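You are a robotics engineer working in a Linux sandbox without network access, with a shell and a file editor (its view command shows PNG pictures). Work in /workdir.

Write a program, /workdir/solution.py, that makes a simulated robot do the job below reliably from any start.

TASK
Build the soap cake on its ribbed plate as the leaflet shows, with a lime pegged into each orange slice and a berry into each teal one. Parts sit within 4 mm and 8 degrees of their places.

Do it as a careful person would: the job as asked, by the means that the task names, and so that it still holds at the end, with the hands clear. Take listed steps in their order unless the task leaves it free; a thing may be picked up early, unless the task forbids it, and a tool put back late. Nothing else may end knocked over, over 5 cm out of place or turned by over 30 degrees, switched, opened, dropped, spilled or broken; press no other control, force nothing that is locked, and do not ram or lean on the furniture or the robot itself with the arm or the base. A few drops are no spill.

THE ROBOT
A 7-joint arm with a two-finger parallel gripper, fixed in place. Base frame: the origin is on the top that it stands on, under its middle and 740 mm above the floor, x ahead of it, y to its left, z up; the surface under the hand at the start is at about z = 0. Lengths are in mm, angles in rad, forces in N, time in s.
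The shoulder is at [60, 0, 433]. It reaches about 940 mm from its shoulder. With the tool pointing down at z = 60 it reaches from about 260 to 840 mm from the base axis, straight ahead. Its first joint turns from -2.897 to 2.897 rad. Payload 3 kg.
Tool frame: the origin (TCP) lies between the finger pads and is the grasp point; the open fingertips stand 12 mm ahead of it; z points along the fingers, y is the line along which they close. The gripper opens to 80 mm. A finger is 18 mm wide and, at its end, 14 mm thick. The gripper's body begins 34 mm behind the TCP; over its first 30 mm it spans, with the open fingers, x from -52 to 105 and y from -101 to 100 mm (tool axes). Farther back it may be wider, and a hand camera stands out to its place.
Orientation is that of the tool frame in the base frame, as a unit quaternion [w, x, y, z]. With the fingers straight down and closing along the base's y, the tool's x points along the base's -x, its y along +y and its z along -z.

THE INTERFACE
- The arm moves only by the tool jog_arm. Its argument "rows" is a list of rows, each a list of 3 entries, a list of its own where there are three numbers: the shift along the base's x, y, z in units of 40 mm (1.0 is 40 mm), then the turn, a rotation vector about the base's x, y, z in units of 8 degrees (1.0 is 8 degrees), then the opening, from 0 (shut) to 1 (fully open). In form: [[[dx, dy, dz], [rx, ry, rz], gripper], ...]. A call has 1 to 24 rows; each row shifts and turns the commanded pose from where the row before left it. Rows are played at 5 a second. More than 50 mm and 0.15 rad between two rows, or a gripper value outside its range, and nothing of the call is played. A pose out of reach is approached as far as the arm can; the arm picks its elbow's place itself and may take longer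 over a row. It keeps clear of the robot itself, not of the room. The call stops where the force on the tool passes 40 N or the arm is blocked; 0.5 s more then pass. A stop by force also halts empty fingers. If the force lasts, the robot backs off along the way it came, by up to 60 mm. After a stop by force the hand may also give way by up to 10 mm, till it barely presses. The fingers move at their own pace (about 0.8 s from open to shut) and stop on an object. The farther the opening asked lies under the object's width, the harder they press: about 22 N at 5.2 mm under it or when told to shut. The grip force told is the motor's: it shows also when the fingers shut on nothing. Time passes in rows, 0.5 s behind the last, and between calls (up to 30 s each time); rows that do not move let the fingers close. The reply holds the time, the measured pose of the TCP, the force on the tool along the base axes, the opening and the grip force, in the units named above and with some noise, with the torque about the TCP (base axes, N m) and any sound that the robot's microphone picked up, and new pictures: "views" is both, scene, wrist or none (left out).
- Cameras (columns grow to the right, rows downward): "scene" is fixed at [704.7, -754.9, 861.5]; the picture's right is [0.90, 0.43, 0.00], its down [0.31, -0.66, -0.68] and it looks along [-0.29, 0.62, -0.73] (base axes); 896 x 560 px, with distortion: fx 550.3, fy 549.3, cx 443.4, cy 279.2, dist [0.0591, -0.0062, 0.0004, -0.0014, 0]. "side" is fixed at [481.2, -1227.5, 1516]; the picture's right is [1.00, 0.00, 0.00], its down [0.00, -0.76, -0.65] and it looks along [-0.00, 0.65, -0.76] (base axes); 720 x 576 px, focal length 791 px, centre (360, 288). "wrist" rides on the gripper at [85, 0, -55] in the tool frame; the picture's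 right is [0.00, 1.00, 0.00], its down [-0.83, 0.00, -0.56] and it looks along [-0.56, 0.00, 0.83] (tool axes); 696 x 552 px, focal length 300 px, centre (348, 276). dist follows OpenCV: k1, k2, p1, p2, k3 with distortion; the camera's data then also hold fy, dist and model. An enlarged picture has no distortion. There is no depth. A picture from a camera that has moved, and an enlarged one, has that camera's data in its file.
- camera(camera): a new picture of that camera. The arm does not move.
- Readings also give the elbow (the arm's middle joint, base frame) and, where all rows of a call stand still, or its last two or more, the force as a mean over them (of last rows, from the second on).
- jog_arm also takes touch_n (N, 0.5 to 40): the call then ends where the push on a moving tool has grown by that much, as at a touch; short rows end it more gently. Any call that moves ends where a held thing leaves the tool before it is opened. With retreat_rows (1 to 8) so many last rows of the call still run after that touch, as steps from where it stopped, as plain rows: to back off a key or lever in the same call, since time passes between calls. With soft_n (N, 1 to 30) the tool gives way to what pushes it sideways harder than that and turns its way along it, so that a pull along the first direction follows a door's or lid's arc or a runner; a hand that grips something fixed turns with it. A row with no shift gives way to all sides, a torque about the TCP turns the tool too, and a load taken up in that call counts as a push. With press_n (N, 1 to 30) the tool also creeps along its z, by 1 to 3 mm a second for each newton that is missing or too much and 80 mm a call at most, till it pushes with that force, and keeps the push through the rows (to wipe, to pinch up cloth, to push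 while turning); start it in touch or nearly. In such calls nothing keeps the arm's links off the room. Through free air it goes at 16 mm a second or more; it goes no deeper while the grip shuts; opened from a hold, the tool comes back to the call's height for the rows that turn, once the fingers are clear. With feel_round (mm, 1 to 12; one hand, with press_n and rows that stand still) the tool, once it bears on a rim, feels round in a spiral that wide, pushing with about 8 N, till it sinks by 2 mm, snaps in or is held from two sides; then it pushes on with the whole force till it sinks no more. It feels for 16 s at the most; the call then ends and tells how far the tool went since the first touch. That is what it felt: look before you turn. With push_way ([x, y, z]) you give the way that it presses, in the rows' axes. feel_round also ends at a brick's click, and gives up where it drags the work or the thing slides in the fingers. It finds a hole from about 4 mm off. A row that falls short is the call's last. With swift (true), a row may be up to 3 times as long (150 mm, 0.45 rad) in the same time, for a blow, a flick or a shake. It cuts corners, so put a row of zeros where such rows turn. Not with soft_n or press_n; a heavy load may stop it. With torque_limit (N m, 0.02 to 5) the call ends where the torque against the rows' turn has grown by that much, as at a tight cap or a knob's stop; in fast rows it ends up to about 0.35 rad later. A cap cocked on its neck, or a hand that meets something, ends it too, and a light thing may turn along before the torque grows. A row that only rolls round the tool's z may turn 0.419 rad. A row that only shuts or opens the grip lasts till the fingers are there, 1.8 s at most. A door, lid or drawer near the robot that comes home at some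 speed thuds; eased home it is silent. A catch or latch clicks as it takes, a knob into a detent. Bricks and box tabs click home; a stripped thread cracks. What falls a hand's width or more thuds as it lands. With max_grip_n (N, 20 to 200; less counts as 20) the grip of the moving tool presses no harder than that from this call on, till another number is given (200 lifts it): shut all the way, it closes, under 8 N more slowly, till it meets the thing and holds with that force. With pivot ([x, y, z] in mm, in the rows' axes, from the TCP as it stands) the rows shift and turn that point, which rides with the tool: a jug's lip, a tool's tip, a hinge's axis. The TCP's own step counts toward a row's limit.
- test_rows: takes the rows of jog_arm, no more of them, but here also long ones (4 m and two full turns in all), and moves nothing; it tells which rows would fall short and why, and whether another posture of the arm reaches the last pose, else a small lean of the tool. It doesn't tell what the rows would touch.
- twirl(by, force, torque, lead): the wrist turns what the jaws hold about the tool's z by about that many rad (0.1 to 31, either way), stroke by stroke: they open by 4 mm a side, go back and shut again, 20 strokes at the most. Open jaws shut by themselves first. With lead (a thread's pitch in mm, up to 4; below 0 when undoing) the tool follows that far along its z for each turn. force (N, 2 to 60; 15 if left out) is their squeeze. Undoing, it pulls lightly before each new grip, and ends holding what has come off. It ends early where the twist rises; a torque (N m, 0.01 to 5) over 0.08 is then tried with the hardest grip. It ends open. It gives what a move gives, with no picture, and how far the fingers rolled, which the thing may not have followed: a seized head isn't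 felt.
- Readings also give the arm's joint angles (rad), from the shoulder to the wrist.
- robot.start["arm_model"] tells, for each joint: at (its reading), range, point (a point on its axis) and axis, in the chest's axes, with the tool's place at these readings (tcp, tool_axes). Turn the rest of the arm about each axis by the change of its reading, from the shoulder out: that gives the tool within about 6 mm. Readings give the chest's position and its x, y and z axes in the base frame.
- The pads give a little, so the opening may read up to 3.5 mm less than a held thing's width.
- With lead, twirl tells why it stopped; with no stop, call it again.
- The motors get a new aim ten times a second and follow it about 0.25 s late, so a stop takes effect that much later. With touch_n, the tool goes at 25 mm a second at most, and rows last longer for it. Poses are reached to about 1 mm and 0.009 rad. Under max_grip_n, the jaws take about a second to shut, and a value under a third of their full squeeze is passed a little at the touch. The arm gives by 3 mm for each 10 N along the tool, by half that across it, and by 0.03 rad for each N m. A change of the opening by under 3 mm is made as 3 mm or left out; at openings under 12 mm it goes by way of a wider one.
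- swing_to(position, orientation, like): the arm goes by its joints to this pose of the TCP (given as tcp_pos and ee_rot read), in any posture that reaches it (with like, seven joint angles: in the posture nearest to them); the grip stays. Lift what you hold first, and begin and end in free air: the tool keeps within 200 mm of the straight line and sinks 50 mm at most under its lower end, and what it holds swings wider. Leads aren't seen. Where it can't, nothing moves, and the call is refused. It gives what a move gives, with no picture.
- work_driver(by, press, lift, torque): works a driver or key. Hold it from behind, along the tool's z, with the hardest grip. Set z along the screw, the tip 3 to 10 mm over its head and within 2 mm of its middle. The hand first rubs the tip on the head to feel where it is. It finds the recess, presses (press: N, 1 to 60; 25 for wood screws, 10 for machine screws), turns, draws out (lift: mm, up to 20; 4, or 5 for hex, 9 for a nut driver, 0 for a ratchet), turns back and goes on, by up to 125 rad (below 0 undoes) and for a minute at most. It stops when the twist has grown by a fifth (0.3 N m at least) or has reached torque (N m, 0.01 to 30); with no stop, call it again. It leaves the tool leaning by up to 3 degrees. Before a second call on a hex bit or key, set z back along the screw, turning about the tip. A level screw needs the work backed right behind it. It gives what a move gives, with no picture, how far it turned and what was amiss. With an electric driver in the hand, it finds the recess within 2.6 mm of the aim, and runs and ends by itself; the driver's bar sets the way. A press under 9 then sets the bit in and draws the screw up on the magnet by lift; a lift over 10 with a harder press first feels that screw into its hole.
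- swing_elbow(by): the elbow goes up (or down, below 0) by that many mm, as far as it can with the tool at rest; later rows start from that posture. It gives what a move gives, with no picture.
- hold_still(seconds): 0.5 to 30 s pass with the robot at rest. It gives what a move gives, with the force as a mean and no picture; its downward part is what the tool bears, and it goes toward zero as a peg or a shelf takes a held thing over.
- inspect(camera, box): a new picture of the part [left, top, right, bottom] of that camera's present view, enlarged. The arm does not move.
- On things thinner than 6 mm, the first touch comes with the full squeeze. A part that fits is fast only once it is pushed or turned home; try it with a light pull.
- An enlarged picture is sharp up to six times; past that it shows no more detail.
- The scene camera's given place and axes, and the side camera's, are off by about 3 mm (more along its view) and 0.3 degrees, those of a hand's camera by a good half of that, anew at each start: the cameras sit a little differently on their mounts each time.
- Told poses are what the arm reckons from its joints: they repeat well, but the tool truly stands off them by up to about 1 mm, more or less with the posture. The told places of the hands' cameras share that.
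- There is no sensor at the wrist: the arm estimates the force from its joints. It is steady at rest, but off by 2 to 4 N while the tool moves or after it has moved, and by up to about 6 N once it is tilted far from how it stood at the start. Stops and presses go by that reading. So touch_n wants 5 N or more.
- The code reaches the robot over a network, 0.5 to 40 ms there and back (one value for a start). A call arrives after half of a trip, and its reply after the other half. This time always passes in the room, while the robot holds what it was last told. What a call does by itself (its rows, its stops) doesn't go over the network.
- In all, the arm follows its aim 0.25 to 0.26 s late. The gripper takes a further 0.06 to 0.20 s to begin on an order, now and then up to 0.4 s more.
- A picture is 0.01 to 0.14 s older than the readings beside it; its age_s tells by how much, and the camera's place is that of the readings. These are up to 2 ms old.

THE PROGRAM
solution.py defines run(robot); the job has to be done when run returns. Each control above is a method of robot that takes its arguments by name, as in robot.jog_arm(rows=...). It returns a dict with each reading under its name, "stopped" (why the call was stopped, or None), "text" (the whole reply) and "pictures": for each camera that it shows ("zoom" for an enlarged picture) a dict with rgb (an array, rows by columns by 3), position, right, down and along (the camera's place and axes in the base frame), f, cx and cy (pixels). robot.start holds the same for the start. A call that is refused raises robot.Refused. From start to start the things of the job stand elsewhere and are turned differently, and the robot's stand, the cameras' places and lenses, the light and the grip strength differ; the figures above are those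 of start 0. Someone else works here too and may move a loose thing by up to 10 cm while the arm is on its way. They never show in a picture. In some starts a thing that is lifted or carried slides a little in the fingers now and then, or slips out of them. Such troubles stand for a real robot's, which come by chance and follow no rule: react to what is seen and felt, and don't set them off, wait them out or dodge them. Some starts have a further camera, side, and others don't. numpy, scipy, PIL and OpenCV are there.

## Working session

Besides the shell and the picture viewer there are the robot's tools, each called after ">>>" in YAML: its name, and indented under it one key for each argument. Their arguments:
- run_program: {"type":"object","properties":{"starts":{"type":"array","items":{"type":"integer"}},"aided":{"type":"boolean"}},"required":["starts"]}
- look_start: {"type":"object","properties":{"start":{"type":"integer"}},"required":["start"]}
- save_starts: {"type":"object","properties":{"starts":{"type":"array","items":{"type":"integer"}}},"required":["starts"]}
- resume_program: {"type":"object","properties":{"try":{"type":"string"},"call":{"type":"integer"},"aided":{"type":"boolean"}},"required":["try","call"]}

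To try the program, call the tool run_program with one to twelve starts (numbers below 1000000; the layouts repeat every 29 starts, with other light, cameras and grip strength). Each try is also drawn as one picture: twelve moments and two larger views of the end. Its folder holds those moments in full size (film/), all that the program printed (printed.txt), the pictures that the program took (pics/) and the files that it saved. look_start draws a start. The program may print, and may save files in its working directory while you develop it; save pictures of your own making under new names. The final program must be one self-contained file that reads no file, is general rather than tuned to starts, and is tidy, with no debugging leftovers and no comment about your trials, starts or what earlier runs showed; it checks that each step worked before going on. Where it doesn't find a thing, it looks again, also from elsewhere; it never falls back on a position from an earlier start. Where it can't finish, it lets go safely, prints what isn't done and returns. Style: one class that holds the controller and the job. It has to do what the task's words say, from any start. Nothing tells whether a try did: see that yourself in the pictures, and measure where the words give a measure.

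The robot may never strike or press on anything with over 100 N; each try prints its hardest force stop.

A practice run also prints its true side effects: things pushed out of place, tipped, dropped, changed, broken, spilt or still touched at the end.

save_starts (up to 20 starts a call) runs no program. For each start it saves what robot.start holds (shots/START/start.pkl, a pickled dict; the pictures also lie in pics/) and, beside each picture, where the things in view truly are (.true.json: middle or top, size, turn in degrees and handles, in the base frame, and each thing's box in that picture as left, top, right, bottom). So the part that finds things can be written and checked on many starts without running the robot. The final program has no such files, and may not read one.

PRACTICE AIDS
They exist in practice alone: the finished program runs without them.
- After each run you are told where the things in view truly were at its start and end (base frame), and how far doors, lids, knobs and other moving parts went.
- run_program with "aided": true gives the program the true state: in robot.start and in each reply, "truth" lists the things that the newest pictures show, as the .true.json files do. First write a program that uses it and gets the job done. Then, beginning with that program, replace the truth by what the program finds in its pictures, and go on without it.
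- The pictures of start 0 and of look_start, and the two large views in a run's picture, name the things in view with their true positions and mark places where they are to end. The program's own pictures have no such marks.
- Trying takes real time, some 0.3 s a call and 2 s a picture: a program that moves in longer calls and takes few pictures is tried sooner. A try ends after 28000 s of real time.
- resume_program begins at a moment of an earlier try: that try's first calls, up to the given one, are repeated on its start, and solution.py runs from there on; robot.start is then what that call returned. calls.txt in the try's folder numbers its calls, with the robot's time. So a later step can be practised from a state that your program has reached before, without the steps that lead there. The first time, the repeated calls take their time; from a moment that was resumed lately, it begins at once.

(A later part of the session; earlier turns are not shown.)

```bash
cd /workdir && cat src/1_base.py src/3_plan.py
```

```text
"""Builds the soap cake: slices round the plate, the core in the middle, limes, berries and cream pegged on top.

The hand camera finds every part by fitting its known shape to coloured outlines. Grasps and moves are
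planned against a height map of the table. Lengths are in mm, angles in rad, poses are 4 x 4 matrices.
"""
from contextlib import suppress
from itertools import chain
from types import SimpleNamespace as Record

import cv2
import numpy as np
from scipy.optimize import least_squares
from scipy.spatial import ConvexHull
from scipy.spatial.transform import Rotation

X, Y, Z = np.eye(3)
DEG = np.pi / 180


# ---------------------------------------------------------------- geometry

def shift(vector):
    """Pose (or stack of poses) that only moves."""
    vector = np.asarray(vector, float)
    result = np.tile(np.eye(4), vector.shape[:-1] + (1, 1))
    result[..., :3, 3] = vector
    return result


def turn(axis, angle=1.0):
    """Pose (or stack of poses) that only turns."""
    vector = np.asarray(angle, float)[..., None] * axis
    result = np.tile(np.eye(4), vector.shape[:-1] + (1, 1))
    result[..., :3, :3] = Rotation.from_rotvec(vector.reshape(-1, 3)).as_matrix().reshape(vector.shape + (3,))
    return result


def frame(x, y, z, origin):
    result = shift(origin)
    u, _, v = np.linalg.svd(np.array([x, y, z], float).T)
    result[:3, :3] = u @ v
    return result


def carry(pose, points):
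    """Points given in a pose's axes, in the axes that the pose is given in."""
    points = np.asarray(points, float)
    if points.ndim == 1:
        return pose[..., :3, :3] @ points + pose[..., :3, 3]
    return points @ np.swapaxes(pose[..., :3, :3], -1, -2) + pose[..., None, :3, 3]


def turn_between(start, end):
    return Rotation.from_matrix(end[:3, :3] @ start[:3, :3].T).as_rotvec()


def tilt(pose):
    return np.arccos(np.clip(pose[..., 2, 2], -1, 1))


def length(vector):
    return np.linalg.norm(vector, axis=-1)


def unit(vector):
    return vector / (length(vector)[..., None] + 1e-12)


def steps(count):
    return np.arange(count) * 2 * np.pi / count


def ring(radius, z, count):
    return np.c_[radius * np.cos(steps(count)), radius * np.sin(steps(count)), np.full(count, z)]


def lathe(profile, count=24):
    return np.concatenate([ring(radius, z, count) for radius, z in profile])


def lattice(*axes):
    return np.stack(np.meshgrid(*axes, indexing="ij"), -1).reshape(-1, len(axes)).astype(float)


def skin(box, spacing):
    """Points on the faces of a box, given as its ranges along x, y and z."""
    points = lattice(*[np.linspace(low, high, int(np.ceil((high - low) / spacing)) + 1) for low, high in box])
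    return points[(np.isclose(points, points.min(0)) | np.isclose(points, points.max(0))).any(1)]


# ---------------------------------------------------------------- the things

MAT_SIZE, MAT_TOP = (836, 330), 9.0
BOARD_SIZE, BOARD_TOP = (205, 162), 25.0
PLATE_FLOOR, RIB_TOP = 25.0, 27.7
SLICE_HEIGHT, SLICE_RADIUS, SLICE_HOLE = 40.0, 56.0, 2.6
CORE_HEIGHT, CORE_RADIUS = 57.7, 27.15
PEG_LENGTH, HOLE_RADIUS = 12.0, 3.7
RECIPE = ("orange", "teal", "core", "lime", "berry", "cream")
SLICES, TOPPINGS, ROUND = ("orange", "teal"), ("lime", "berry", "cream"), ("core", "berry", "cream")


def slice_shape():
    angles = np.linspace(-1, 1, 9) * np.arcsin(29.5 / 80.5)
    rim = np.r_[[[-26.4, -10.05], [-26.4, 10.05]], np.c_[80.5 * np.cos(angles) - 54.25, 80.5 * np.sin(angles)]]
    return [np.concatenate([np.c_[rim, np.full(len(rim), z)] for z in (0.2, SLICE_HEIGHT - 0.2)])]


def lime_shape():
    a = np.linspace(0, np.pi, 21)
    faces = [np.c_[side * (0.1 + 6.35 * np.sin(a) ** 1.16), 23.05 * np.cos(a), 12.6 + height * np.sin(a)]
             for side, height in ((-1, 19.05), (0, 19.65), (1, 19.05))]
    return [np.concatenate(faces), lathe([(7.2, 12.4), (7.2, 14.3)], 16), peg_shape(2.75)]


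def peg_shape(radius):
    return lathe([(radius - 0.8, 0.1), (radius, 1.3), (radius, 13)], 12)


# A shape is a list of convex pieces. Its origin is under its middle; a slice's x points to its wide end.
SHAPES = {
    "orange": slice_shape(),
    "teal": slice_shape(),
    "core": [lathe([(CORE_RADIUS, 0.2), (CORE_RADIUS, CORE_HEIGHT - 0.2)], 48)],
    "lime": lime_shape(),
    "berry": [lathe([(4.7, 11.6), (7.4, 13.1), (9.6, 15.6), (9.9, 19.6), (9.9, 24.1), (9.2, 28.1), (5.5, 33.1)]),
              peg_shape(2.5)],
    "cream": [lathe([(13.3, 12), (15.3, 14), (16.5, 17), (16.4, 21), (12.7, 29), (0.5, 43)]), peg_shape(2.7)],
    "plate": [lathe([(93.8, 27.1), (93.8, 29.3)], 64)],
}
CORNERS = {kind: np.concatenate(pieces) for kind, pieces in SHAPES.items()}
MIDDLE = {kind: (points.min(0) + points.max(0)) / 2 for kind, points in CORNERS.items()}
REACH = {kind: length(CORNERS[kind] - MIDDLE[kind]).max() for kind in SHAPES}
HOLES = {"orange": (SLICE_HOLE, 0, SLICE_HEIGHT), "teal": (SLICE_HOLE, 0, SLICE_HEIGHT), "core": (0, 0, CORE_HEIGHT)}
# The ways in which a kind can rest on a flat top, upright first.
SLICE_RESTS = [np.eye(4), turn(Y, 90 * DEG), turn(Y, -90 * DEG), turn(X, 90 * DEG) @ turn(Z, 22.5 * DEG)]
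RESTS = {
    "orange": SLICE_RESTS,
    "teal": SLICE_RESTS,
    "core": [np.eye(4), turn(Y, 90 * DEG)],
    "lime": [np.eye(4), turn(Y, 92 * DEG), turn(Y, 125 * DEG), turn(Y, np.pi)],
    "berry": [np.eye(4), turn(Y, 65 * DEG), turn(Y, 90 * DEG), turn(Y, np.pi)],
    "cream": [np.eye(4), turn(Y, 48 * DEG), turn(Y, 128 * DEG)],
}
# Hue from and to (degrees), saturation from and to, least brightness; after white balance.
COLOURS = {
    "orange": (24, 42, 0.57, 1.1, 0.12),
    "teal": (158, 186, 0.36, 1.1, 0.07),
    "core": (325, 372, 0.17, 0.46, 0.2),
    "lime": (88, 148, 0.27, 1.1, 0.1),
    "berry": (335, 370, 0.47, 1.1, 0.08),
    "cream": (15, 75, 0.08, 0.34, 0.15),
    "wood": (24, 44, 0.24, 0.57, 0.2),
    "plate": (0, 360, -1, 0.15, 0.5),
}


def middle(kind, pose):
    return carry(pose, MIDDLE[kind])


def turned_in_place(kind, pose, vector):
    return shift(middle(kind, pose)) @ turn(vector) @ shift(-middle(kind, pose)) @ pose


def besides(things, others):
    return [thing for thing in things if all(thing is not other for other in others)]


def distance_between(kind, one, other):
    """The farthest that any point of a part moves from one pose to the other."""
    return length(carry(one, CORNERS[kind]) - carry(other, CORNERS[kind])).max()


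# ---------------------------------------------------------------- the robot

SHOULDER = np.array([60.0, 0, 433])
# The joints' ranges, cut down so that the arm does not lean far back, fold right up or flip its wrist.
LIMITS = np.array([[-2.862, 2.862], [-0.95, 1.727], [-2.862, 2.862], [0.105, 3.0],
                   [-1.65, 1.65], [-0.575, 3.124], [-3.647, 2.076]])
# The robot stands on a slab that overhangs its foot.
STAND_BOXES = np.array([((-197, 148), (-128, 215), (65, 98)), ((-182, 133), (-113, 200), (0, 65))])
COLUMN_RADIUS, BODY_GAP, FINGER_BODY_GAP = 93, 5, 11
PAD_MIDDLE = 3.5 * Z
# Boxes in the tool frame; a finger's y counts from its pad's face.
FINGER_BOXES = (((-9, 9), (0, 14), (-5, 12)), ((-10, 10), (3, 20), (-13, -5)), ((-10.5, 10.5), (7, 26), (-34, -13)))
BODY_BOXES = (((-19, 19), (-102, 102), (-50, -34)), ((-27, 27), (-102, 102), (-105, -50)),
              ((-52, -20), (-16, 16), (-80, -42)), ((76, 108), (-13, 13), (-79, -46)),
              ((25, 80), (-8, 8), (-98, -64)), ((-42, 42), (-88, 105), (-160, -105)))
WRIST_BALLS = (((0, 0, 0), 62), ((0, 75, 0), 55), ((0, -75, 0), 55), ((-88, 0, 0), 58), ((-88, 0, 50), 50))
FINGER_SKIN = np.concatenate([skin(box, 4.5) for box in FINGER_BOXES])
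BODY_SKIN = np.concatenate([skin(box, 14) for box in BODY_BOXES])
BOWL = lathe([(np.cos(a), -np.sin(a)) for a in np.arange(0, 91, 15) * DEG], 20)


def finger_points(opening, stride=1):
    one = FINGER_SKIN[::stride] + Y * np.asarray(opening)[..., None, None] / 2
    return np.concatenate([one, one * [1, -1, 1]], -2)


def upright_axes(tool):
    """Axes with z up and y along the line on which the fingers close."""
    return frame(np.cross(tool[:3, 1], Z), tool[:3, 1], Z, (0, 0, 0))


def hand_points(width, load):
    """The hand and the points of its load, in the tool frame."""
    return np.concatenate([BODY_SKIN, finger_points(width, 3), np.reshape(load, (-1, 3))])


def arm_frames(joints):
    """The frames of the elbow, the wrist and the tool at these joint angles."""
    q = np.moveaxis(np.asarray(joints, float), -1, 0)
    elbow = shift(SHOULDER) @ turn(Z, q[0]) @ turn(Y, q[1]) @ turn(Z, q[2]) @ shift([82.5, 0, 316]) @ turn(Y, q[3])
    wrist = elbow @ shift([-82.5, 0, 384]) @ turn(Z, q[4]) @ turn(Y, q[5])
    return elbow, wrist, wrist @ shift([-88, 0, 207]) @ turn(Z, q[6])


def arm_points(joints):
    """The undersides of balls that wrap the forearm and the wrist."""
    elbow, wrist, _ = arm_frames(joints)
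    balls = [(carry(wrist, centre), radius) for centre, radius in WRIST_BALLS]
    balls += [(carry(elbow, (-82.5, 0, z)), 85) for z in (60, 170, 280)]
    return np.concatenate([centre[..., None, :] + radius * BOWL for centre, radius in balls], -2)


def column_distance(points):
    return np.hypot(length(points[..., :2] - SHOULDER[:2]), np.maximum(points[..., 2] - SHOULDER[2], 0))


def body_room(points):
    """How far, up to 40 mm, the nearest of the points (the last axis but one) lies from the robot's own body."""
    room, near = np.full(points.shape[:-1], 40.0), points[..., 0] < SHOULDER[0] + COLUMN_RADIUS + 40
    points = points[near]
    room[near] = np.min([np.where(points[:, 2] > STAND_BOXES[0, 2, 1], column_distance(points) - COLUMN_RADIUS, 40)]
                        + [length(points - np.clip(points, *box.T)) for box in STAND_BOXES], 0)
    return np.minimum(room.min(-1), 40)


def hand_body_room(tools, opening, stride=1):
    """How much farther the hand stays from the robot's own body than it has to."""
    return np.minimum(body_room(carry(tools, finger_points(opening, stride))) - FINGER_BODY_GAP,
                      body_room(carry(tools, BODY_SKIN[::2 * stride - 1])) - BODY_GAP)


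def postures(tool):
    """Joint angles that reach a tool pose, for many settings of the last joint."""
    q7 = np.linspace(LIMITS[6, 0], LIMITS[6, 1], 300)
    wrist = tool @ turn(Z, -q7) @ shift([88, 0, -207])
    span = np.einsum("nji,nj->ni", wrist[:, :3, :3], wrist[:, :3, 3] - SHOULDER)
    upper, lower = np.hypot(82.5, 316), np.hypot(82.5, 384)
    bend = ((span ** 2).sum(1) - upper ** 2 - lower ** 2) / (2 * upper * lower)
    q4 = np.arccos(np.clip(bend, -1, 1)) + np.arctan2(82.5, 316) + np.arctan2(82.5, 384)
    across, along = 82.5 * np.cos(q4) - 316 * np.sin(q4) - 82.5, 82.5 * np.sin(q4) + 316 * np.cos(q4) + 384
    sine = -span[:, 1] / across
    valid = (np.abs(bend) < 0.9995) & (np.abs(sine) < 1)
    if not valid.any():
        return np.empty((0, 7))
    q7, wrist, span, q4, across, along, sine = (a[valid] for a in (q7, wrist, span, q4, across, along, sine))
    q5 = np.arcsin(sine)
    q6 = np.arctan2(across * np.cos(q5), along) - np.arctan2(span[:, 0], span[:, 2])
    q6 = (q6 + 1.8) % (2 * np.pi) - 1.8
    top = wrist @ turn(Y, -q6) @ turn(Z, -q5) @ turn(Y, -q4)
    found = np.concatenate([np.c_[np.arctan2(side * top[:, 1, 2], side * top[:, 0, 2]), side * tilt(top),
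                                  np.arctan2(side * top[:, 2, 1], -side * top[:, 2, 0]), q4, q5, q6, q7]
                            for side in (1, -1)])
    return found[((found > LIMITS[:, 0] + 0.04) & (found < LIMITS[:, 1] - 0.04)).all(1)]


def awkwardness(joints):
    """Low for postures with the elbow up, the wrist straight and every joint away from its limits."""
    room = np.minimum(joints - LIMITS[:, 0], LIMITS[:, 1] - joints)
    return (0.5 * joints[..., 2] ** 2 + 0.15 * joints[..., 4] ** 2 + 20 * (np.maximum(0, 0.3 - room) ** 2).sum(-1)
            + 8 * np.maximum(0, 0.9 - joints[..., 3]) ** 2)


def blank_ground(centre, level):
    """A flat height map, a cell to the mm."""
    return Record(origin=np.round(centre[:2]) - 750, height=np.full((1500, 1500), level, np.float32), grown={})


def with_parts(ground, parts):
    """A copy of a height map with these parts on it."""
    ground = Record(origin=ground.origin, height=ground.height.copy(), grown={})
    for part in parts:
        for piece in SHAPES[part.kind]:
            paint(ground, carry(part.pose, piece))
    return ground


def slab(size, top):
    return lattice((-size[0] / 2, size[0] / 2), (-size[1] / 2, size[1] / 2), (0, top))


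def leaflet_pieces(views):
    """The leaflet's plane (positive in front), and pieces that wrap it and bar the wall behind it."""
    points = find_leaflet(views)
    if len(points) < 25:
        raise RuntimeError("the leaflet is not to be seen")
    centre = points.mean(0)
    normal = np.linalg.svd(points - centre, full_matrices=False)[2][2]
    normal = normal * np.sign(normal[2])
    across, front = unit(np.cross(Z, normal)), unit(normal * [1, 1, 0])
    slope = normal[2] / (normal @ front)
    foot = frame(front, across, Z, centre * [1, 1, 0] + front * slope * centre[2])
    low, high = np.percentile((points - centre) @ across, (0.5, 99.5))
    offsets, contrast = np.arange(high - LEAFLET_HALF + 15, low + LEAFLET_HALF - 15), 0
    for view in views:
        for side in (1, -1):
            edge = lattice([0], offsets + side * LEAFLET_HALF, np.arange(20, 220, 5))
            edge[:, 0] = -slope * edge[:, 2]
            inner, outer = (project(view, carry(foot, edge + Y * side * step))[0] for step in (-4, 4))
            pixels = np.array([inner, outer])
            shown = (in_picture(view, pixels) * sample(uncovered(view), pixels)).min(0)
            contrast -= (np.clip(np.diff(sample(brightness(view), pixels), axis=0)[0], -0.2, 0.2) * shown)
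    foot = foot @ shift(Y * offsets[contrast.reshape(len(offsets), -1).sum(1).argmax()] if len(offsets) else 0 * Y)
    back = -slope * LEAFLET_TOP
    sheet = [[x, y, z] for x, z in ((3, 0), (back + 3, LEAFLET_TOP), (back - 30, LEAFLET_TOP), (back - 30, 0))
             for y in (-LEAFLET_HALF - 6, LEAFLET_HALF + 6)]
    wall = lattice((back - 260, back - 60), (-900, 900), (0, 900))
    return np.r_[normal, -normal @ centre], [carry(foot, sheet), carry(foot, wall)]


def in_sight(ground, place, eye):
    """Whether nothing but the thing at a place stands between it and an eye."""
    ray = place + np.arange(45, 250, 3)[:, None] * unit(eye - place)
    return min(headroom(ground, ray, 1), body_room(ray)) > 8


def worth_a_view(spot, eye, ground):
    way = unit(eye - spot.place)
    return (length(eye - spot.place) < 480 and way[2] > 0.5 and len(spot.views) < 4 and in_sight(ground, spot.place, eye)
            and all(way @ unit(view.camera[:3, 3] - spot.place) < np.cos(14 * DEG) for view in spot.views))


def well_seen(spot):
    ways = np.array([unit(view.camera[:3, 3] - spot.place) for view in spot.views])
    return len(ways) > 2 and (ways @ ways.T).min() < np.cos(30 * DEG)


# ---------------------------------------------------------------- planning

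GRIP_FORCE = 25
LEAFLET_HALF, LEAFLET_TOP = 210, 275
TRAVEL_FLOOR, TRAVEL_GAP, TRAVEL_MARGIN = 75.0, 14.0, 12
FINGER_GAP, HOVER, TABLE_DROP = 1.0, 48.0, 3.0
# By how much a part may lean when it is let go: lying on the mat, and with its peg in a hole.
TABLE_GIVE, PEG_GIVE = 21 * DEG, 15 * DEG
SLANTS = (0, 0.25, 0.6, 1.2)
TOUCH_FORCE, EMPTY_WIDTH = 8, 4
MOST_IDLE_STEPS = 30
# Offsets at which a part is tried in its seat: slices and the core, then toppings.
NUDGES = ([(0, 0), (0.8, 1.0), (0.8, -1.0), (-1.0, 0), (0.5, 0)],
          [(0, 0), (2, 0), (-2, 0), (0, 2), (0, -2), (4, 0), (-4, 0)])


def cake_slots(plate):
    """The eighteen places of the cake; a topping's place is the hole of its base."""
    slots = [Record(kind=SLICES[index % 2], base=None,
                    pose=plate @ turn(Z, angle) @ shift([SLICE_RADIUS, 0, PLATE_FLOOR]))
             for index, angle in enumerate(steps(8))]
    slots.append(Record(kind="core", base=None, pose=plate @ shift(Z * PLATE_FLOOR)))
    topping = {"orange": "lime", "teal": "berry", "core": "cream"}
    return slots + [Record(kind=topping[base.kind], base=base,
                           pose=base.pose @ shift(HOLES[base.kind] - Z * PEG_LENGTH) @ turn(Z, np.pi / 2))
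                    for base in slots]


def best_posture(ground, tool, near, stickiness=0.03):
    """An easy posture for a tool pose, like a given one, that keeps the arm off the height map; or None."""
    options = postures(tool)
    order = np.argsort(awkwardness(options) + stickiness * ((options - near) ** 2).sum(1))
    options = options[order[:120:6]]
    if len(options):
        arm = arm_points(options)
        clear = (headroom(ground, arm, TRAVEL_MARGIN) > 8) & (body_room(arm) > BODY_GAP)
        if clear.any():
            return options[clear.argmax()]
    return None


def way_is_clear(ground, start, goal, points):
    """Whether a swing keeps hand, load and arm over the height map; its ends may be tighter than its middle."""
    joints = np.linspace(start, goal, int(np.abs(goal - start).max() / 0.03) + 7)
    points, arm = carry(arm_frames(joints)[2], points), arm_points(joints)
    room = np.min([headroom(ground, points, TRAVEL_MARGIN), headroom(ground, arm, TRAVEL_MARGIN) + 10,
                   body_room(points) - BODY_GAP, body_room(arm) - BODY_GAP], 0)
    return room.min() > min(4, room[0] - 2, room[-1] - 2)


def clear_way(ground, start, goal, points):
    """A list of postures that leads clear from one to another, straight or by way of raised ones; or None."""
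    def raised(joints, z):
        tool = arm_frames(joints)[2]
        lifted = best_posture(ground, shift(Z * max(z - tool[2, 3], 0)) @ tool, joints, 3.0)
        return joints if lifted is None else lifted

    def homed(joints):
        place = arm_frames(joints)[2][:3, 3] - SHOULDER
        return np.array([np.arctan2(place[1], place[0]), -0.2, 0, 2.4, 0, 0.94, joints[6]])

    def candidates():
        yield [goal]
        for z in (200, 300, 400):
            ends = [raised(start, z), raised(goal, z)]
            yield from ([ends[0], goal], [ends[1], goal], ends + [goal])
        yield [raised(start, 300), homed(start), homed(goal), raised(goal, 300), goal]

    for way in candidates():
        if all(way_is_clear(ground, a, b, points) for a, b in zip([start] + way, way)):
            return way
    return None
```

```bash
cd /workdir && cat src/4_grasp.py
```

```text
# ---------------------------------------------------------------- planning grasps

def pinches(kind):
    """Lines along which a kind can be pinched: middle, direction, width, cost and the most skew (degrees) they bear."""
    if kind in SLICES:
        lines = [((0, 0), X, 52.7, 0, 24), ((20.7, 0), Y, 59, 1, 8),
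                 ((10.3, 4.3), (0.382, 0.924, 0), 54.5, 0.6, 8), ((10.3, -4.3), (0.382, -0.924, 0), 54.5, 0.6, 8)]
        levels = ((24.5, 0), (31, 0.2), (34.5, 0.5), (12, 0.6))
        return [((*place, z), axis, width, cost + extra, skew) for place, axis, width, cost, skew in lines
                for z, extra in levels] + [((4, 0, 20), Z, 39.6, 0.3, 24)]
    if kind == "lime":
        return [((0, 0, 28.5), X, 12.9, 0, 64), ((0, 9, 27), X, 12.4, 1.5, 48), ((0, -9, 27), X, 12.4, 1.5, 48),
                ((0, 0, 16), Y, 46.1, 1, 16), ((0, 0, 16), Z, 32.2, 1, 16)]
    heights, width = {"core": ((51.7, 29), 54.3), "berry": ((22.5,), 19.8), "cream": ((19,), 32)}[kind]
    lines = [((0, 0, z), axis, width, 0, 16) for z in heights for axis in ring(1, 0, 20)[:10]]
    return lines + [((0, 0, 16.5), Z, 33, 1.5, 8)] * (kind == "berry")


def skewed_pinches(kind, pose):
    """Level lines beside the pinch lines of a part as it lies; the part swivels as it is gripped along them."""
    up = pose[2, :3]
    for centre, axis, _, cost, most in pinches(kind):
        if abs(up @ axis) < 0.6:
            for skew in np.arange(-most, most + 1, 8):
                line = carry(turn(up, skew * DEG), unit(axis - (up @ axis) * up))
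                yield centre, line, 2 * np.abs((CORNERS[kind] - centre) @ line).max(), cost + 2 * (skew / most) ** 2, 0


def grasp_table(kind, lines):
    """Grasps along lines, from every side and with various spots of the pads: the part's poses in the tool frame,
    the widths and the costs."""
    spots = lattice((-5, -2.5, 0, 2.5, 5), [0], (0, 3.5, 6, 9))
    spots = spots[(spots[:, 2] > 8) | (spots[:, 0] % 5 == 0)]
    turns = turn(Y, steps(144 if kind == "lime" else 48))[:, None] @ shift(-spots)
    holds, widths, costs = [], [], []
    for centre, axis, width, cost, _ in lines:
        axis = unit(np.array(axis))
        along = unit(np.cross(np.cross(axis, X if abs(axis[2]) > 0.9 else -Z), axis))
        tools = frame(np.cross(axis, along), axis, along, centre) @ turns
        holds.append(np.linalg.inv([tools, tools @ turn(Z, np.pi)]))
        widths.append(np.full(holds[-1].shape[:3], float(width)))
        costs.append(np.zeros_like(widths[-1]) + cost + (length(spots - PAD_MIDDLE) / 7) ** 2)
    holds, widths, costs = np.reshape(holds, (-1, 4, 4)), np.ravel(widths), np.ravel(costs)
    clear_of_body = (holds[:, 2, :3] @ CORNERS[kind].T).min(1) + holds[:, 2, 3] > -28
    return holds[clear_of_body], widths[clear_of_body], costs[clear_of_body]


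GRASPS = {kind: grasp_table(kind, pinches(kind)) for kind in RECIPE}


def hand_room(ground, tools, opening, margin, stride=1):
    """How far the hand could sink before it came too near to the height map or to the robot's own body."""
    fingers, body = carry(tools, finger_points(opening, stride)), carry(tools, BODY_SKIN[::2 * stride - 1])
    room = np.minimum(headroom(ground, fingers, margin), headroom(ground, body, margin + 5) - 1) - FINGER_GAP
    return np.minimum(room, hand_body_room(tools, opening, stride))


def lean_cost(tools):
    """Grows as the hand leans, most where one finger or the camera gets low."""
    lean, slant, camera_dip = np.pi - tilt(tools), np.abs(tools[..., 2, 1]), np.maximum(-tools[..., 2, 0], 0)
    cost = (lean / (45 * DEG)) ** 2 + (slant / 0.3) ** 2 + 0.6 * camera_dip
    return np.where((lean < 66 * DEG) & (slant < 0.43), cost, np.inf)


def rough_costs(maps, tools, widths, drop):
    """Quick costs of hand poses, infinite for those that are plainly blocked or out of reach."""
    span = carry(tools, -207 * Z) - SHOULDER
    axial = (span * tools[:, :3, 2]).sum(1)
    stretch = np.hypot(axial, np.sqrt(length(span) ** 2 - axial ** 2) - 88)
    facing = (unit(span * [1, 1, 0]) * tools[:, :3, 0]).sum(1)
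    costs = lean_cost(tools) + (np.maximum(stretch - 675, 0) / 22) ** 2 + 0.05 * (1 + facing)
    costs[stretch > 714] = np.inf
    misgivings = sum(np.maximum(4 - length(carry(tools, 40 * np.eye(3)) - carry(failed, 40 * np.eye(3))).max(1) / 5, 0)
                     for failed in maps.failed)
    costs += np.where(misgivings < 7, misgivings, np.inf)
    hopeful = np.flatnonzero(np.isfinite(costs))
    for first in range(0, len(hopeful), 2000):
        batch = hopeful[first:first + 2000]
        room = hand_room(maps.low, tools[batch], np.broadcast_to(widths, costs.shape)[batch] + 6, 2, 7)
        costs[batch[room < -drop]] = np.inf
    return costs


def way_out(maps, tool, opening, load, slants):
    """The shift from a pose to a hover over it: straight up or, beside the stand, slanting away. None if blocked."""
    points = hand_points(opening, load)
    lift = max(HOVER, TRAVEL_GAP - headroom(maps.high, carry(tool, points), TRAVEL_MARGIN))
    aside = unit(np.cross(tool[:3, 1], Z))
    for slant in slants:
        way = lift * (Z + slant * aside * np.sign(aside @ (tool[:3, 3] - SHOULDER)))
        tools = shift(np.linspace(0.01, 1, 12)[:, None] * way) @ tool
        path = carry(tools[1:], points)
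        if hand_body_room(tools, opening).min() < 0 or body_room(path).min() < BODY_GAP:
            continue
        if not slant or (headroom(maps.low, path, 3).min() > FINGER_GAP
                         and headroom(maps.high, path[-1], TRAVEL_MARGIN) > 4):
            return way
    return None


def approach(maps, tool, width, load, drop, slants=(0,)):
    """How the hand comes down to a pose, or to within a drop of it; None if it cannot."""
    options = []
    for cost, margin, gap in ((0, 7, 26), (0.15, 6, 14), (0.5, 4, 10), (1.0, 2, 8)):
        opening = min(width + gap, 80)
        raised = max(-hand_room(maps.low, tool, np.array([width, opening]), margin).min(), 0)
        # A slanted pair of fingers needs a wider opening to pass the part.
        needed = 6 + 2 * (12 - load[:, 2].min()) * abs(tool[2, 1] / tool[2, 2])
        if raised <= drop and opening - width >= needed:
            options.append((cost + 0.15 * raised, opening, raised))
    if not options:
        return None
    cost, opening, raised = min(options)
    tool = shift(Z * raised) @ tool
    joints = best_posture(maps.low, tool, maps.near)
    way = None if joints is None else way_out(maps, tool, opening, load, slants)
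    hover = None if way is None else best_posture(maps.high, shift(way) @ tool, joints, 3.0)
    if hover is None or np.abs(hover - joints).max() > 0.7:
        return None
    return Record(tool=tool, opening=opening, raised=raised, way=way, hover=hover,
                  cost=cost + 0.5 * awkwardness(joints) + length(way[:2]) / way[2])


def tippings(goals):
    """The angles by which a part may be off its goal about the pinch line when it is let go, and their costs."""
    shares = np.linspace(-1, 1, 7) if goals.give else np.zeros(1)
    return shares * goals.give, 2 * shares ** 2


def delivery_options(maps, kind, hold, width, goals):
    """The most promising poses in which a held part could be let go, each with a quick cost."""
    angles, extras = tippings(goals)
    poses = goals.poses @ turn(hold[1, :3], angles)[:, None]
    lowest = (poses[..., 2, :3] @ CORNERS[kind].T).min(-1)
    poses = (shift((lowest[len(angles) // 2] - lowest)[..., None] * Z) @ poses).reshape(-1, 4, 4)
    costs = rough_costs(maps, poses @ np.linalg.inv(hold), width, goals.drop) + np.repeat(extras, len(goals.poses))
    return [(poses[index], costs[index]) for index in np.argsort(costs)[:24] if np.isfinite(costs[index])]


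def best_delivery(maps, kind, hold, width, goals, options=None):
    """The cheapest approach that brings a held part to one of the goals, or None."""
    best = None
    for pose, cost in options or delivery_options(maps, kind, hold, width, goals):
        if best and cost > best.cost - 0.1:
            break
        option = approach(maps, pose @ np.linalg.inv(hold), width, carry(hold, CORNERS[kind]), goals.drop)
        if option and (best is None or option.cost + cost < best.cost):
            best = Record(**{**vars(option), "cost": option.cost + cost}, goal=pose)
    return best


def best_pick(maps, kind, pose, goals, rough=False):
    """The cheapest approach to a part with a grasp that can also bring it to one of the goals, or None."""
    if not len(goals.poses):
        return None
    holds, widths, costs = grasp_table(kind, skewed_pinches(kind, pose)) if rough else GRASPS[kind]
    tools, (angles, extras) = pose @ np.linalg.inv(holds), tippings(goals)
    later = (lean_cost(goals.poses[0] @ np.linalg.inv(holds) @ turn(Y, angles)[:, None]) + extras[:, None]).min(0)
    usable = np.isfinite(later + lean_cost(tools))
    holds, widths, tools, later = holds[usable], widths[usable], tools[usable], later[usable]
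    costs = costs[usable] + rough_costs(maps, tools, widths, 0)
    best, patience = None, 400
    for index in np.argsort(costs + later)[:np.isfinite(costs).sum()]:
        if patience < 0 or best and costs[index] + later[index] > best.cost - 0.3:
            break
        roomy = hand_room(maps.low, tools[index], widths[index] + 8, 2) >= 0
        options = roomy and delivery_options(maps, kind, holds[index], widths[index], goals)
        pick = options and approach(maps, tools[index], widths[index], carry(holds[index], CORNERS[kind]), 0, SLANTS)
        delivery = pick and best_delivery(maps, kind, holds[index], widths[index], goals, options)
        patience -= (1 if options else 0.1) * (10 if best else 1)
        if delivery and (best is None or costs[index] + pick.cost + delivery.cost < best.cost):
            best = Record(**{**vars(pick), "cost": costs[index] + pick.cost + delivery.cost},
                          hold=holds[index], width=widths[index], goals=goals, delivery=delivery, rough=rough)
    return best


def free_spots(ground):
    """A few places on the mat, within easy reach and with the most room round them."""
    level = ground.height[::5, ::5]
    places = ground.origin + 5 * np.moveaxis(np.indices(level.shape), 0, -1)
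    flat, room = (5 * cv2.distanceTransform(mask.astype(np.uint8), cv2.DIST_L2, 5)
                  for mask in (level == MAT_TOP, level <= MAT_TOP))
    score = np.minimum(room, 130) - 0.5 * np.maximum(np.abs(length(places - SHOULDER[:2]) - 470) - 100, 0)
    score[flat < 42] = -np.inf
    spots = []
    while len(spots) < 3 and np.isfinite(score.max()):
        spots.append(np.r_[places.reshape(-1, 2)[score.argmax()], MAT_TOP])
        score[length(places - spots[-1][:2]) < 70] = -np.inf
    return np.array(spots).reshape(-1, 3)


def resting_goals(kind, rest, spots, give=0.0):
    """Goals for a part that is to rest in a given way on one of the spots, with several headings."""
    lying = rest @ shift(-MIDDLE[kind])
    lying = shift(-Z * carry(lying, CORNERS[kind])[:, 2].min()) @ lying
    poses = (shift(spots)[:, None] @ turn(Z, steps(8)) @ lying).reshape(-1, 4, 4)
    return Record(poses=poses, drop=TABLE_DROP, give=give)


def table_goals(maps, kind, most_tilt):
    """Goals for laying a part on the mat, the most upright first; a lying one may be let go at a lean."""
    spots = free_spots(maps.low)
    for rest in RESTS[kind]:
        for roll in steps(10 if kind in ROUND and tilt(rest) > 0 else 2 if kind == "lime" else 1):
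            if tilt(rest) < most_tilt:
                yield resting_goals(kind, rest @ turn(Z, roll), spots, TABLE_GIVE * (abs(rest[0, 2]) > 0.5))


def variants(kind, pose):
    """The poses in which a part looks the same as in the given one."""
    return pose @ turn(Z, steps(36 if kind in ROUND else 2 if kind == "lime" else 1))


def sits_in(part, slot):
    return (part.kind == slot.kind and length(middle(part.kind, part.pose) - middle(slot.kind, slot.pose)) < 3
            and tilt(part.pose) < 6 * DEG
            and (variants(slot.kind, slot.pose)[:, :3, 0] @ part.pose[:3, 0]).max() > np.cos(6 * DEG))


def is_vacant(ground, slot):
    body = SHAPES[slot.kind][0]
    inner = np.concatenate([body * [share, share, 1] for share in (0.1, 0.35, 0.6, 0.8)])
    return headroom(ground, carry(slot.pose, inner), 0) > -6
```

```bash
cd /workdir && cat src/5_robot.py
```

```text
# ---------------------------------------------------------------- the controller

class CakeBuilder:
    """Drives the arm and does the job. A RuntimeError is a setback: the step is given up and planned anew."""

    def __init__(self, robot):
        self.robot, self.reading = robot, robot.start
        self.command = 80.0
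        self.gains, self.correction = 1.0, np.eye(4)
        self.mount = np.linalg.inv(self.tool) @ make_view(robot.start["pictures"]["wrist"]).told
        self.plate = self.mat = self.leaflet = self.furniture = self.load = None
        self.parts, self.slots, self.failed = [], [], []
        self.searches, self.unsure = 0, False

    # ------------------------------------------------------------ moving

    @property
    def tool(self):
        w, x, y, z = self.reading["ee_rot"]
        return frame(*Rotation.from_quat([x, y, z, w]).as_matrix().T, self.reading["tcp_pos"])

    @property
    def joints(self):
        return np.array(self.reading["joint angles"])

    def rest(self, seconds=0.5):
        self.reading = self.robot.hold_still(seconds=seconds)

        self.command = float(np.clip(opening, 0, 80))
        self.reading = self.robot.jog_arm(rows=[[[0, 0, 0], [0, 0, 0], self.command / 80]], max_grip_n=GRIP_FORCE)

    def rows_to(self, goal, step):
        move, twist = goal[:3, 3] - self.tool[:3, 3], turn_between(self.tool, goal)
        count = int(np.ceil(max(length(move) / step, length(twist) / 0.1, 1)))
        return [[(move / count / 40).tolist(), (twist / count / (8 * DEG)).tolist(), self.command / 80]] * count

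    def glide(self, goal, step=30.0, **guard):
        """Moves straight to a pose by so many mm a row. False if the move was stopped on the way."""
        rows = self.rows_to(goal, step)
        for first in range(0, len(rows), 24):
            self.reading = self.robot.jog_arm(rows=rows[first:first + 24], **guard)
            if self.reading["stopped"]:
                return False
        return True

    def swing(self, joints):
        """Goes to a posture in short stretches, so that the arm keeps to the way that was checked."""
        count = int(np.ceil(max((np.abs(joints - self.joints) / [1, 1, 1, 1, 1.3, 1.3, 2]).max(), 0.1)))
        for stretch in np.linspace(self.joints, joints, 4 * count + 1)[1:].reshape(count, 4, 7):
            tools = arm_frames(stretch)[2]
            x, y, z, w = Rotation.from_matrix(tools[-1, :3, :3]).as_quat()
            try:
                self.reading = self.robot.swing_to(position=tools[-1, :3, 3].tolist(), orientation=[w, x, y, z],
                                                   like=stretch[-1].tolist())
            except self.robot.Refused:
                all(self.glide(tool) for tool in tools)
            if self.reading["stopped"]:
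                raise RuntimeError(self.reading["stopped"])
            if length((self.tool - tools[-1])[:3, 3]) > 10 or length(turn_between(self.tool, tools[-1])) > 0.1:
                raise RuntimeError("the arm falls short of its way")

    def ground(self, without=()):
        """Height map of the furniture and the known parts."""
        return with_parts(self.furniture, besides(self.parts, without))

    def airspace(self):
        """Height map that the travelling arm stays over: it also clears the stand and parts not yet found."""
        ground = self.ground()
        np.maximum(ground.height, TRAVEL_FLOOR, out=ground.height)
        paint(ground, lattice(*STAND_BOXES[0]))
        return ground

    def carried_points(self):
        return hand_points(self.reading["width"], carry(self.load.hold, CORNERS[self.load.kind]) if self.load else [])

    def travel(self, joints):
        """Rises clear of everything on the table, then swings to a posture by a way that stays clear."""
        ground, points = self.airspace(), self.carried_points()
        lift = TRAVEL_GAP - headroom(ground, carry(self.tool, points), TRAVEL_MARGIN)
        if lift > 3 and not self.glide(shift(Z * min(lift, 300)) @ self.tool) and self.load:
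            raise RuntimeError(self.reading["stopped"])
        way = clear_way(ground, self.joints, joints, points)
        if way is None:
            raise RuntimeError("no clear way for the arm")
        for waypoint in way:
            self.swing(waypoint)

    # ------------------------------------------------------------ looking

    def view_of(self, reply, name):
        view = make_view(reply["pictures"][name], self.gains)
        view.camera, view.tool = view.told @ self.correction, view.told @ np.linalg.inv(self.mount)
        view.opening = self.reading["width"]
        return view

    def look(self):
        return self.view_of(self.robot.camera(camera="wrist"), "wrist")

    def zoom(self, place, half):
        """An enlarged view of so many mm round a place, or None if the place is out of the picture."""
        wrist = self.robot.start["pictures"]["wrist"]
        size = np.array(wrist["rgb"].shape[1::-1])
        local = carry(np.linalg.inv(self.tool @ self.mount @ self.correction), place)
        pixel = local[:2] / max(local[2], 1) * wrist["f"] + [wrist["cx"], wrist["cy"]]
        if (pixel < 12).any() or (pixel > size - 12).any():
            return None
        reach = np.clip(wrist["f"] * half * length(local) / local[2] ** 2 / size[1], 1 / 12, 1 / 2) * size
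        pixel = np.clip(pixel, reach, size - reach)
        box = np.r_[pixel - reach, pixel + reach].astype(int).tolist()
        return self.view_of(self.robot.inspect(camera="wrist", box=box), "zoom")

    def tour(self, target, count, distance, elevations=(45, 60, 75), spread=0.7):
        """Brings the camera to rest at up to count places round a target, spread apart, yielding at each."""
        ground, sight = self.airspace(), self.ground()
        azimuth, elevation, lean = lattice(steps(16), np.array(elevations) * DEG, (-0.3, 0, 0.3)).T
        cameras = (shift(target) @ turn(Z, azimuth) @ turn(Y, np.pi / 2 - elevation) @ shift(Z * distance)
                   @ turn(Y, -lean) @ turn(X, np.pi) @ turn(Z, np.pi / 2))
        tools, ways = cameras @ np.linalg.inv(self.mount), unit(cameras[:, :3, 3] - target)
        costs = 0.5 * (np.pi - tilt(tools)) + 0.3 * np.abs(lean)
        costs += [0 if in_sight(sight, target, eye) else 3 for eye in cameras[:, :3, 3]]
        costs[headroom(ground, carry(tools, self.carried_points()[::3]), TRAVEL_MARGIN) < 2 * TRAVEL_GAP] = np.inf
        apart, failures = np.full(len(tools), spread), 0
        while count and failures < 4:
            turning = np.arccos(np.clip(((tools[:, :3, :3] * self.tool[:3, :3]).sum((1, 2)) - 1) / 2, -1, 1))
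            total = costs - 3 * apart + 0.1 * turning + length(tools[:, :3, 3] - self.tool[:3, 3]) / 2000
            best = total.argmin()
            if not np.isfinite(total[best]):
                return
            costs[best], joints = np.inf, best_posture(ground, tools[best], self.joints)
            if joints is None or awkwardness(joints) > 2.5:
                continue
            try:
                self.travel(joints)
            except RuntimeError:
                failures += 1
                continue
            self.rest()
            yield
            apart, count = np.minimum(apart, np.arccos(np.clip(ways @ ways[best], -1, 1))), count - 1

    # ------------------------------------------------------------ surveying the table

    def locate_plate(self):
        """The plate's rough place, from the fixed cameras and the hand's, which looks round if need be."""
        views = [make_view(picture) for picture in self.robot.start["pictures"].values()]
        self.furniture = blank_ground((0, 0), LEAFLET_TOP)
        centre = find_plate(views)
        for bearing in (0, 1, -1, 2, -2):
            if centre is None:
                for _ in self.tour(carry(turn(Z, bearing), 420 * X), 1, 480, (80,)):
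                    centre = find_plate(views + [self.look()])
        if centre is None:
            raise RuntimeError("the plate is not to be seen")
        return centre

    def survey(self):
        """Finds the furniture, calibrates the hand camera on the plate and lays out the cake's places."""
        centre = self.locate_plate()
        wide, close = [], []
        for _ in self.tour(centre + Z * RIB_TOP, 4, 460, (68, 75), 0.6):
            wide.append(self.look())
            close.append(self.zoom(centre + Z * RIB_TOP, 130))
        centre = find_plate(wide) if len(wide) > 1 else None
        if centre is None:
            raise RuntimeError("the hand camera does not find the plate")
        self.gains = 205 / plate_colour(close, centre)
        for view in wide + close:
            view.image = np.minimum(view.image * self.gains, 255).astype(np.uint8)
        self.correction, centre = calibrate(close, centre)
        self.map_furniture(wide, centre)
        close += [self.zoom(centre + Z * RIB_TOP, 110) for _ in self.tour(centre + Z * RIB_TOP, 3, 230, (55, 70), 1.1)]
        self.correction, centre = calibrate(close, centre)
        self.map_furniture(wide, centre)
        heading = rib_heading(close, centre)
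        along_mat = np.arctan2(self.mat[1, 0], self.mat[0, 0])
        self.plate = shift(centre) @ turn(Z, heading + np.pi / 4 * np.round((along_mat - heading) / (np.pi / 4)))
        self.slots = cake_slots(self.plate)
        self.study(self.new_spots(wide, 0))

    def map_furniture(self, views, centre):
        """Puts the mat, the board, the plate, the leaflet and the wall behind it on the height map."""
        for view in views:
            view.camera = view.told @ self.correction
        dark = top_view(views, [-brightness(view) for view in views], centre, 560, 2, MAT_TOP)
        self.mat = find_rectangle(dark, MAT_SIZE, centre, 72)
        wood = top_view(views, [colour_mask(view, "wood") for view in views], centre, 560, 2, BOARD_TOP)
        on_mat = (np.abs(carry(np.linalg.inv(self.mat), wood.plane)[..., :2]) < np.array(MAT_SIZE) / 2).all(-1)
        thickest = cv2.GaussianBlur(wood.value * on_mat, (0, 0), 25).argmax()
        board = find_rectangle(wood, BOARD_SIZE, wood.plane.reshape(-1, 3)[thickest] * [1, 1, 0], 48)
        self.leaflet, sheet = leaflet_pieces(views)
        self.furniture = blank_ground(centre, 0)
        for piece in sheet + [carry(self.mat, slab(MAT_SIZE, MAT_TOP)), carry(board, slab(BOARD_SIZE, BOARD_TOP))]:
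            paint(self.furniture, piece)
        paint(self.furniture, centre + SHAPES["plate"][0])

    def known(self, kind):
        return [part for part in self.parts if part.kind == kind]

    def missing(self, kind):
        return sum(slot.kind == kind for slot in self.slots) - len(self.known(kind))

    def forget(self, part):
        self.parts = besides(self.parts, [part])

    def new_spots(self, views, spare):
        """Patches of the missing parts' colours that no known part accounts for."""
        spots = []
        for kind in filter(self.missing, RECIPE):
            places = find_spots([blanked(view, self.known(kind)) for view in views], kind, self.plate[:3, 3])
            places = [place for place in places if length(place - SHOULDER) < 1000 and self.leaflet @ [*place, 1] > 4]
            spots += [Record(kind=kind, place=place, views=[]) for place in places[:self.missing(kind) + spare]]
        return spots

    def study(self, spots):
        """Takes enlarged views of spots from several sides and adds the parts recognised there."""
        pending = list(spots)
        while pending:
            first = min(pending, key=lambda spot: sum(min(length(spot.place - s.place), 250) for s in pending))
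            sight = self.ground()
            for _ in self.tour(first.place, 3, 300):
                eye = (self.tool @ self.mount)[:3, 3]
                for spot in pending:
                    if spot is first or worth_a_view(spot, eye, sight):
                        view = self.zoom(spot.place, REACH[spot.kind] + 25)
                        if view and not behind_hand(view, spot.place + skin([(-15, 15)] * 3, 15)).any():
                            spot.views.append(view)
            pending = [spot for spot in pending if spot is not first and not well_seen(spot)]
        for spot in spots:
            if len(spot.views) > 1 and self.missing(spot.kind):
                views = [blanked(view, self.known(spot.kind)) for view in spot.views]
                pose, support = recognise(views, spot.kind, spot.place)
                if support > 0.45:
                    self.parts.append(Record(kind=spot.kind, pose=pose))

    def search(self, place):
        """Looks round a place, from three sides, for the parts that are missing."""
        elevations = ((62, 76), (48, 62), (70, 85))[self.searches % 3]
        self.searches += 1
        views = [self.look() for _ in self.tour(place * [1, 1, 0] + 25 * Z, 3, 400, elevations, 0.6)]
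        if len(views) > 1:
            self.study(self.new_spots(views, 1))
```

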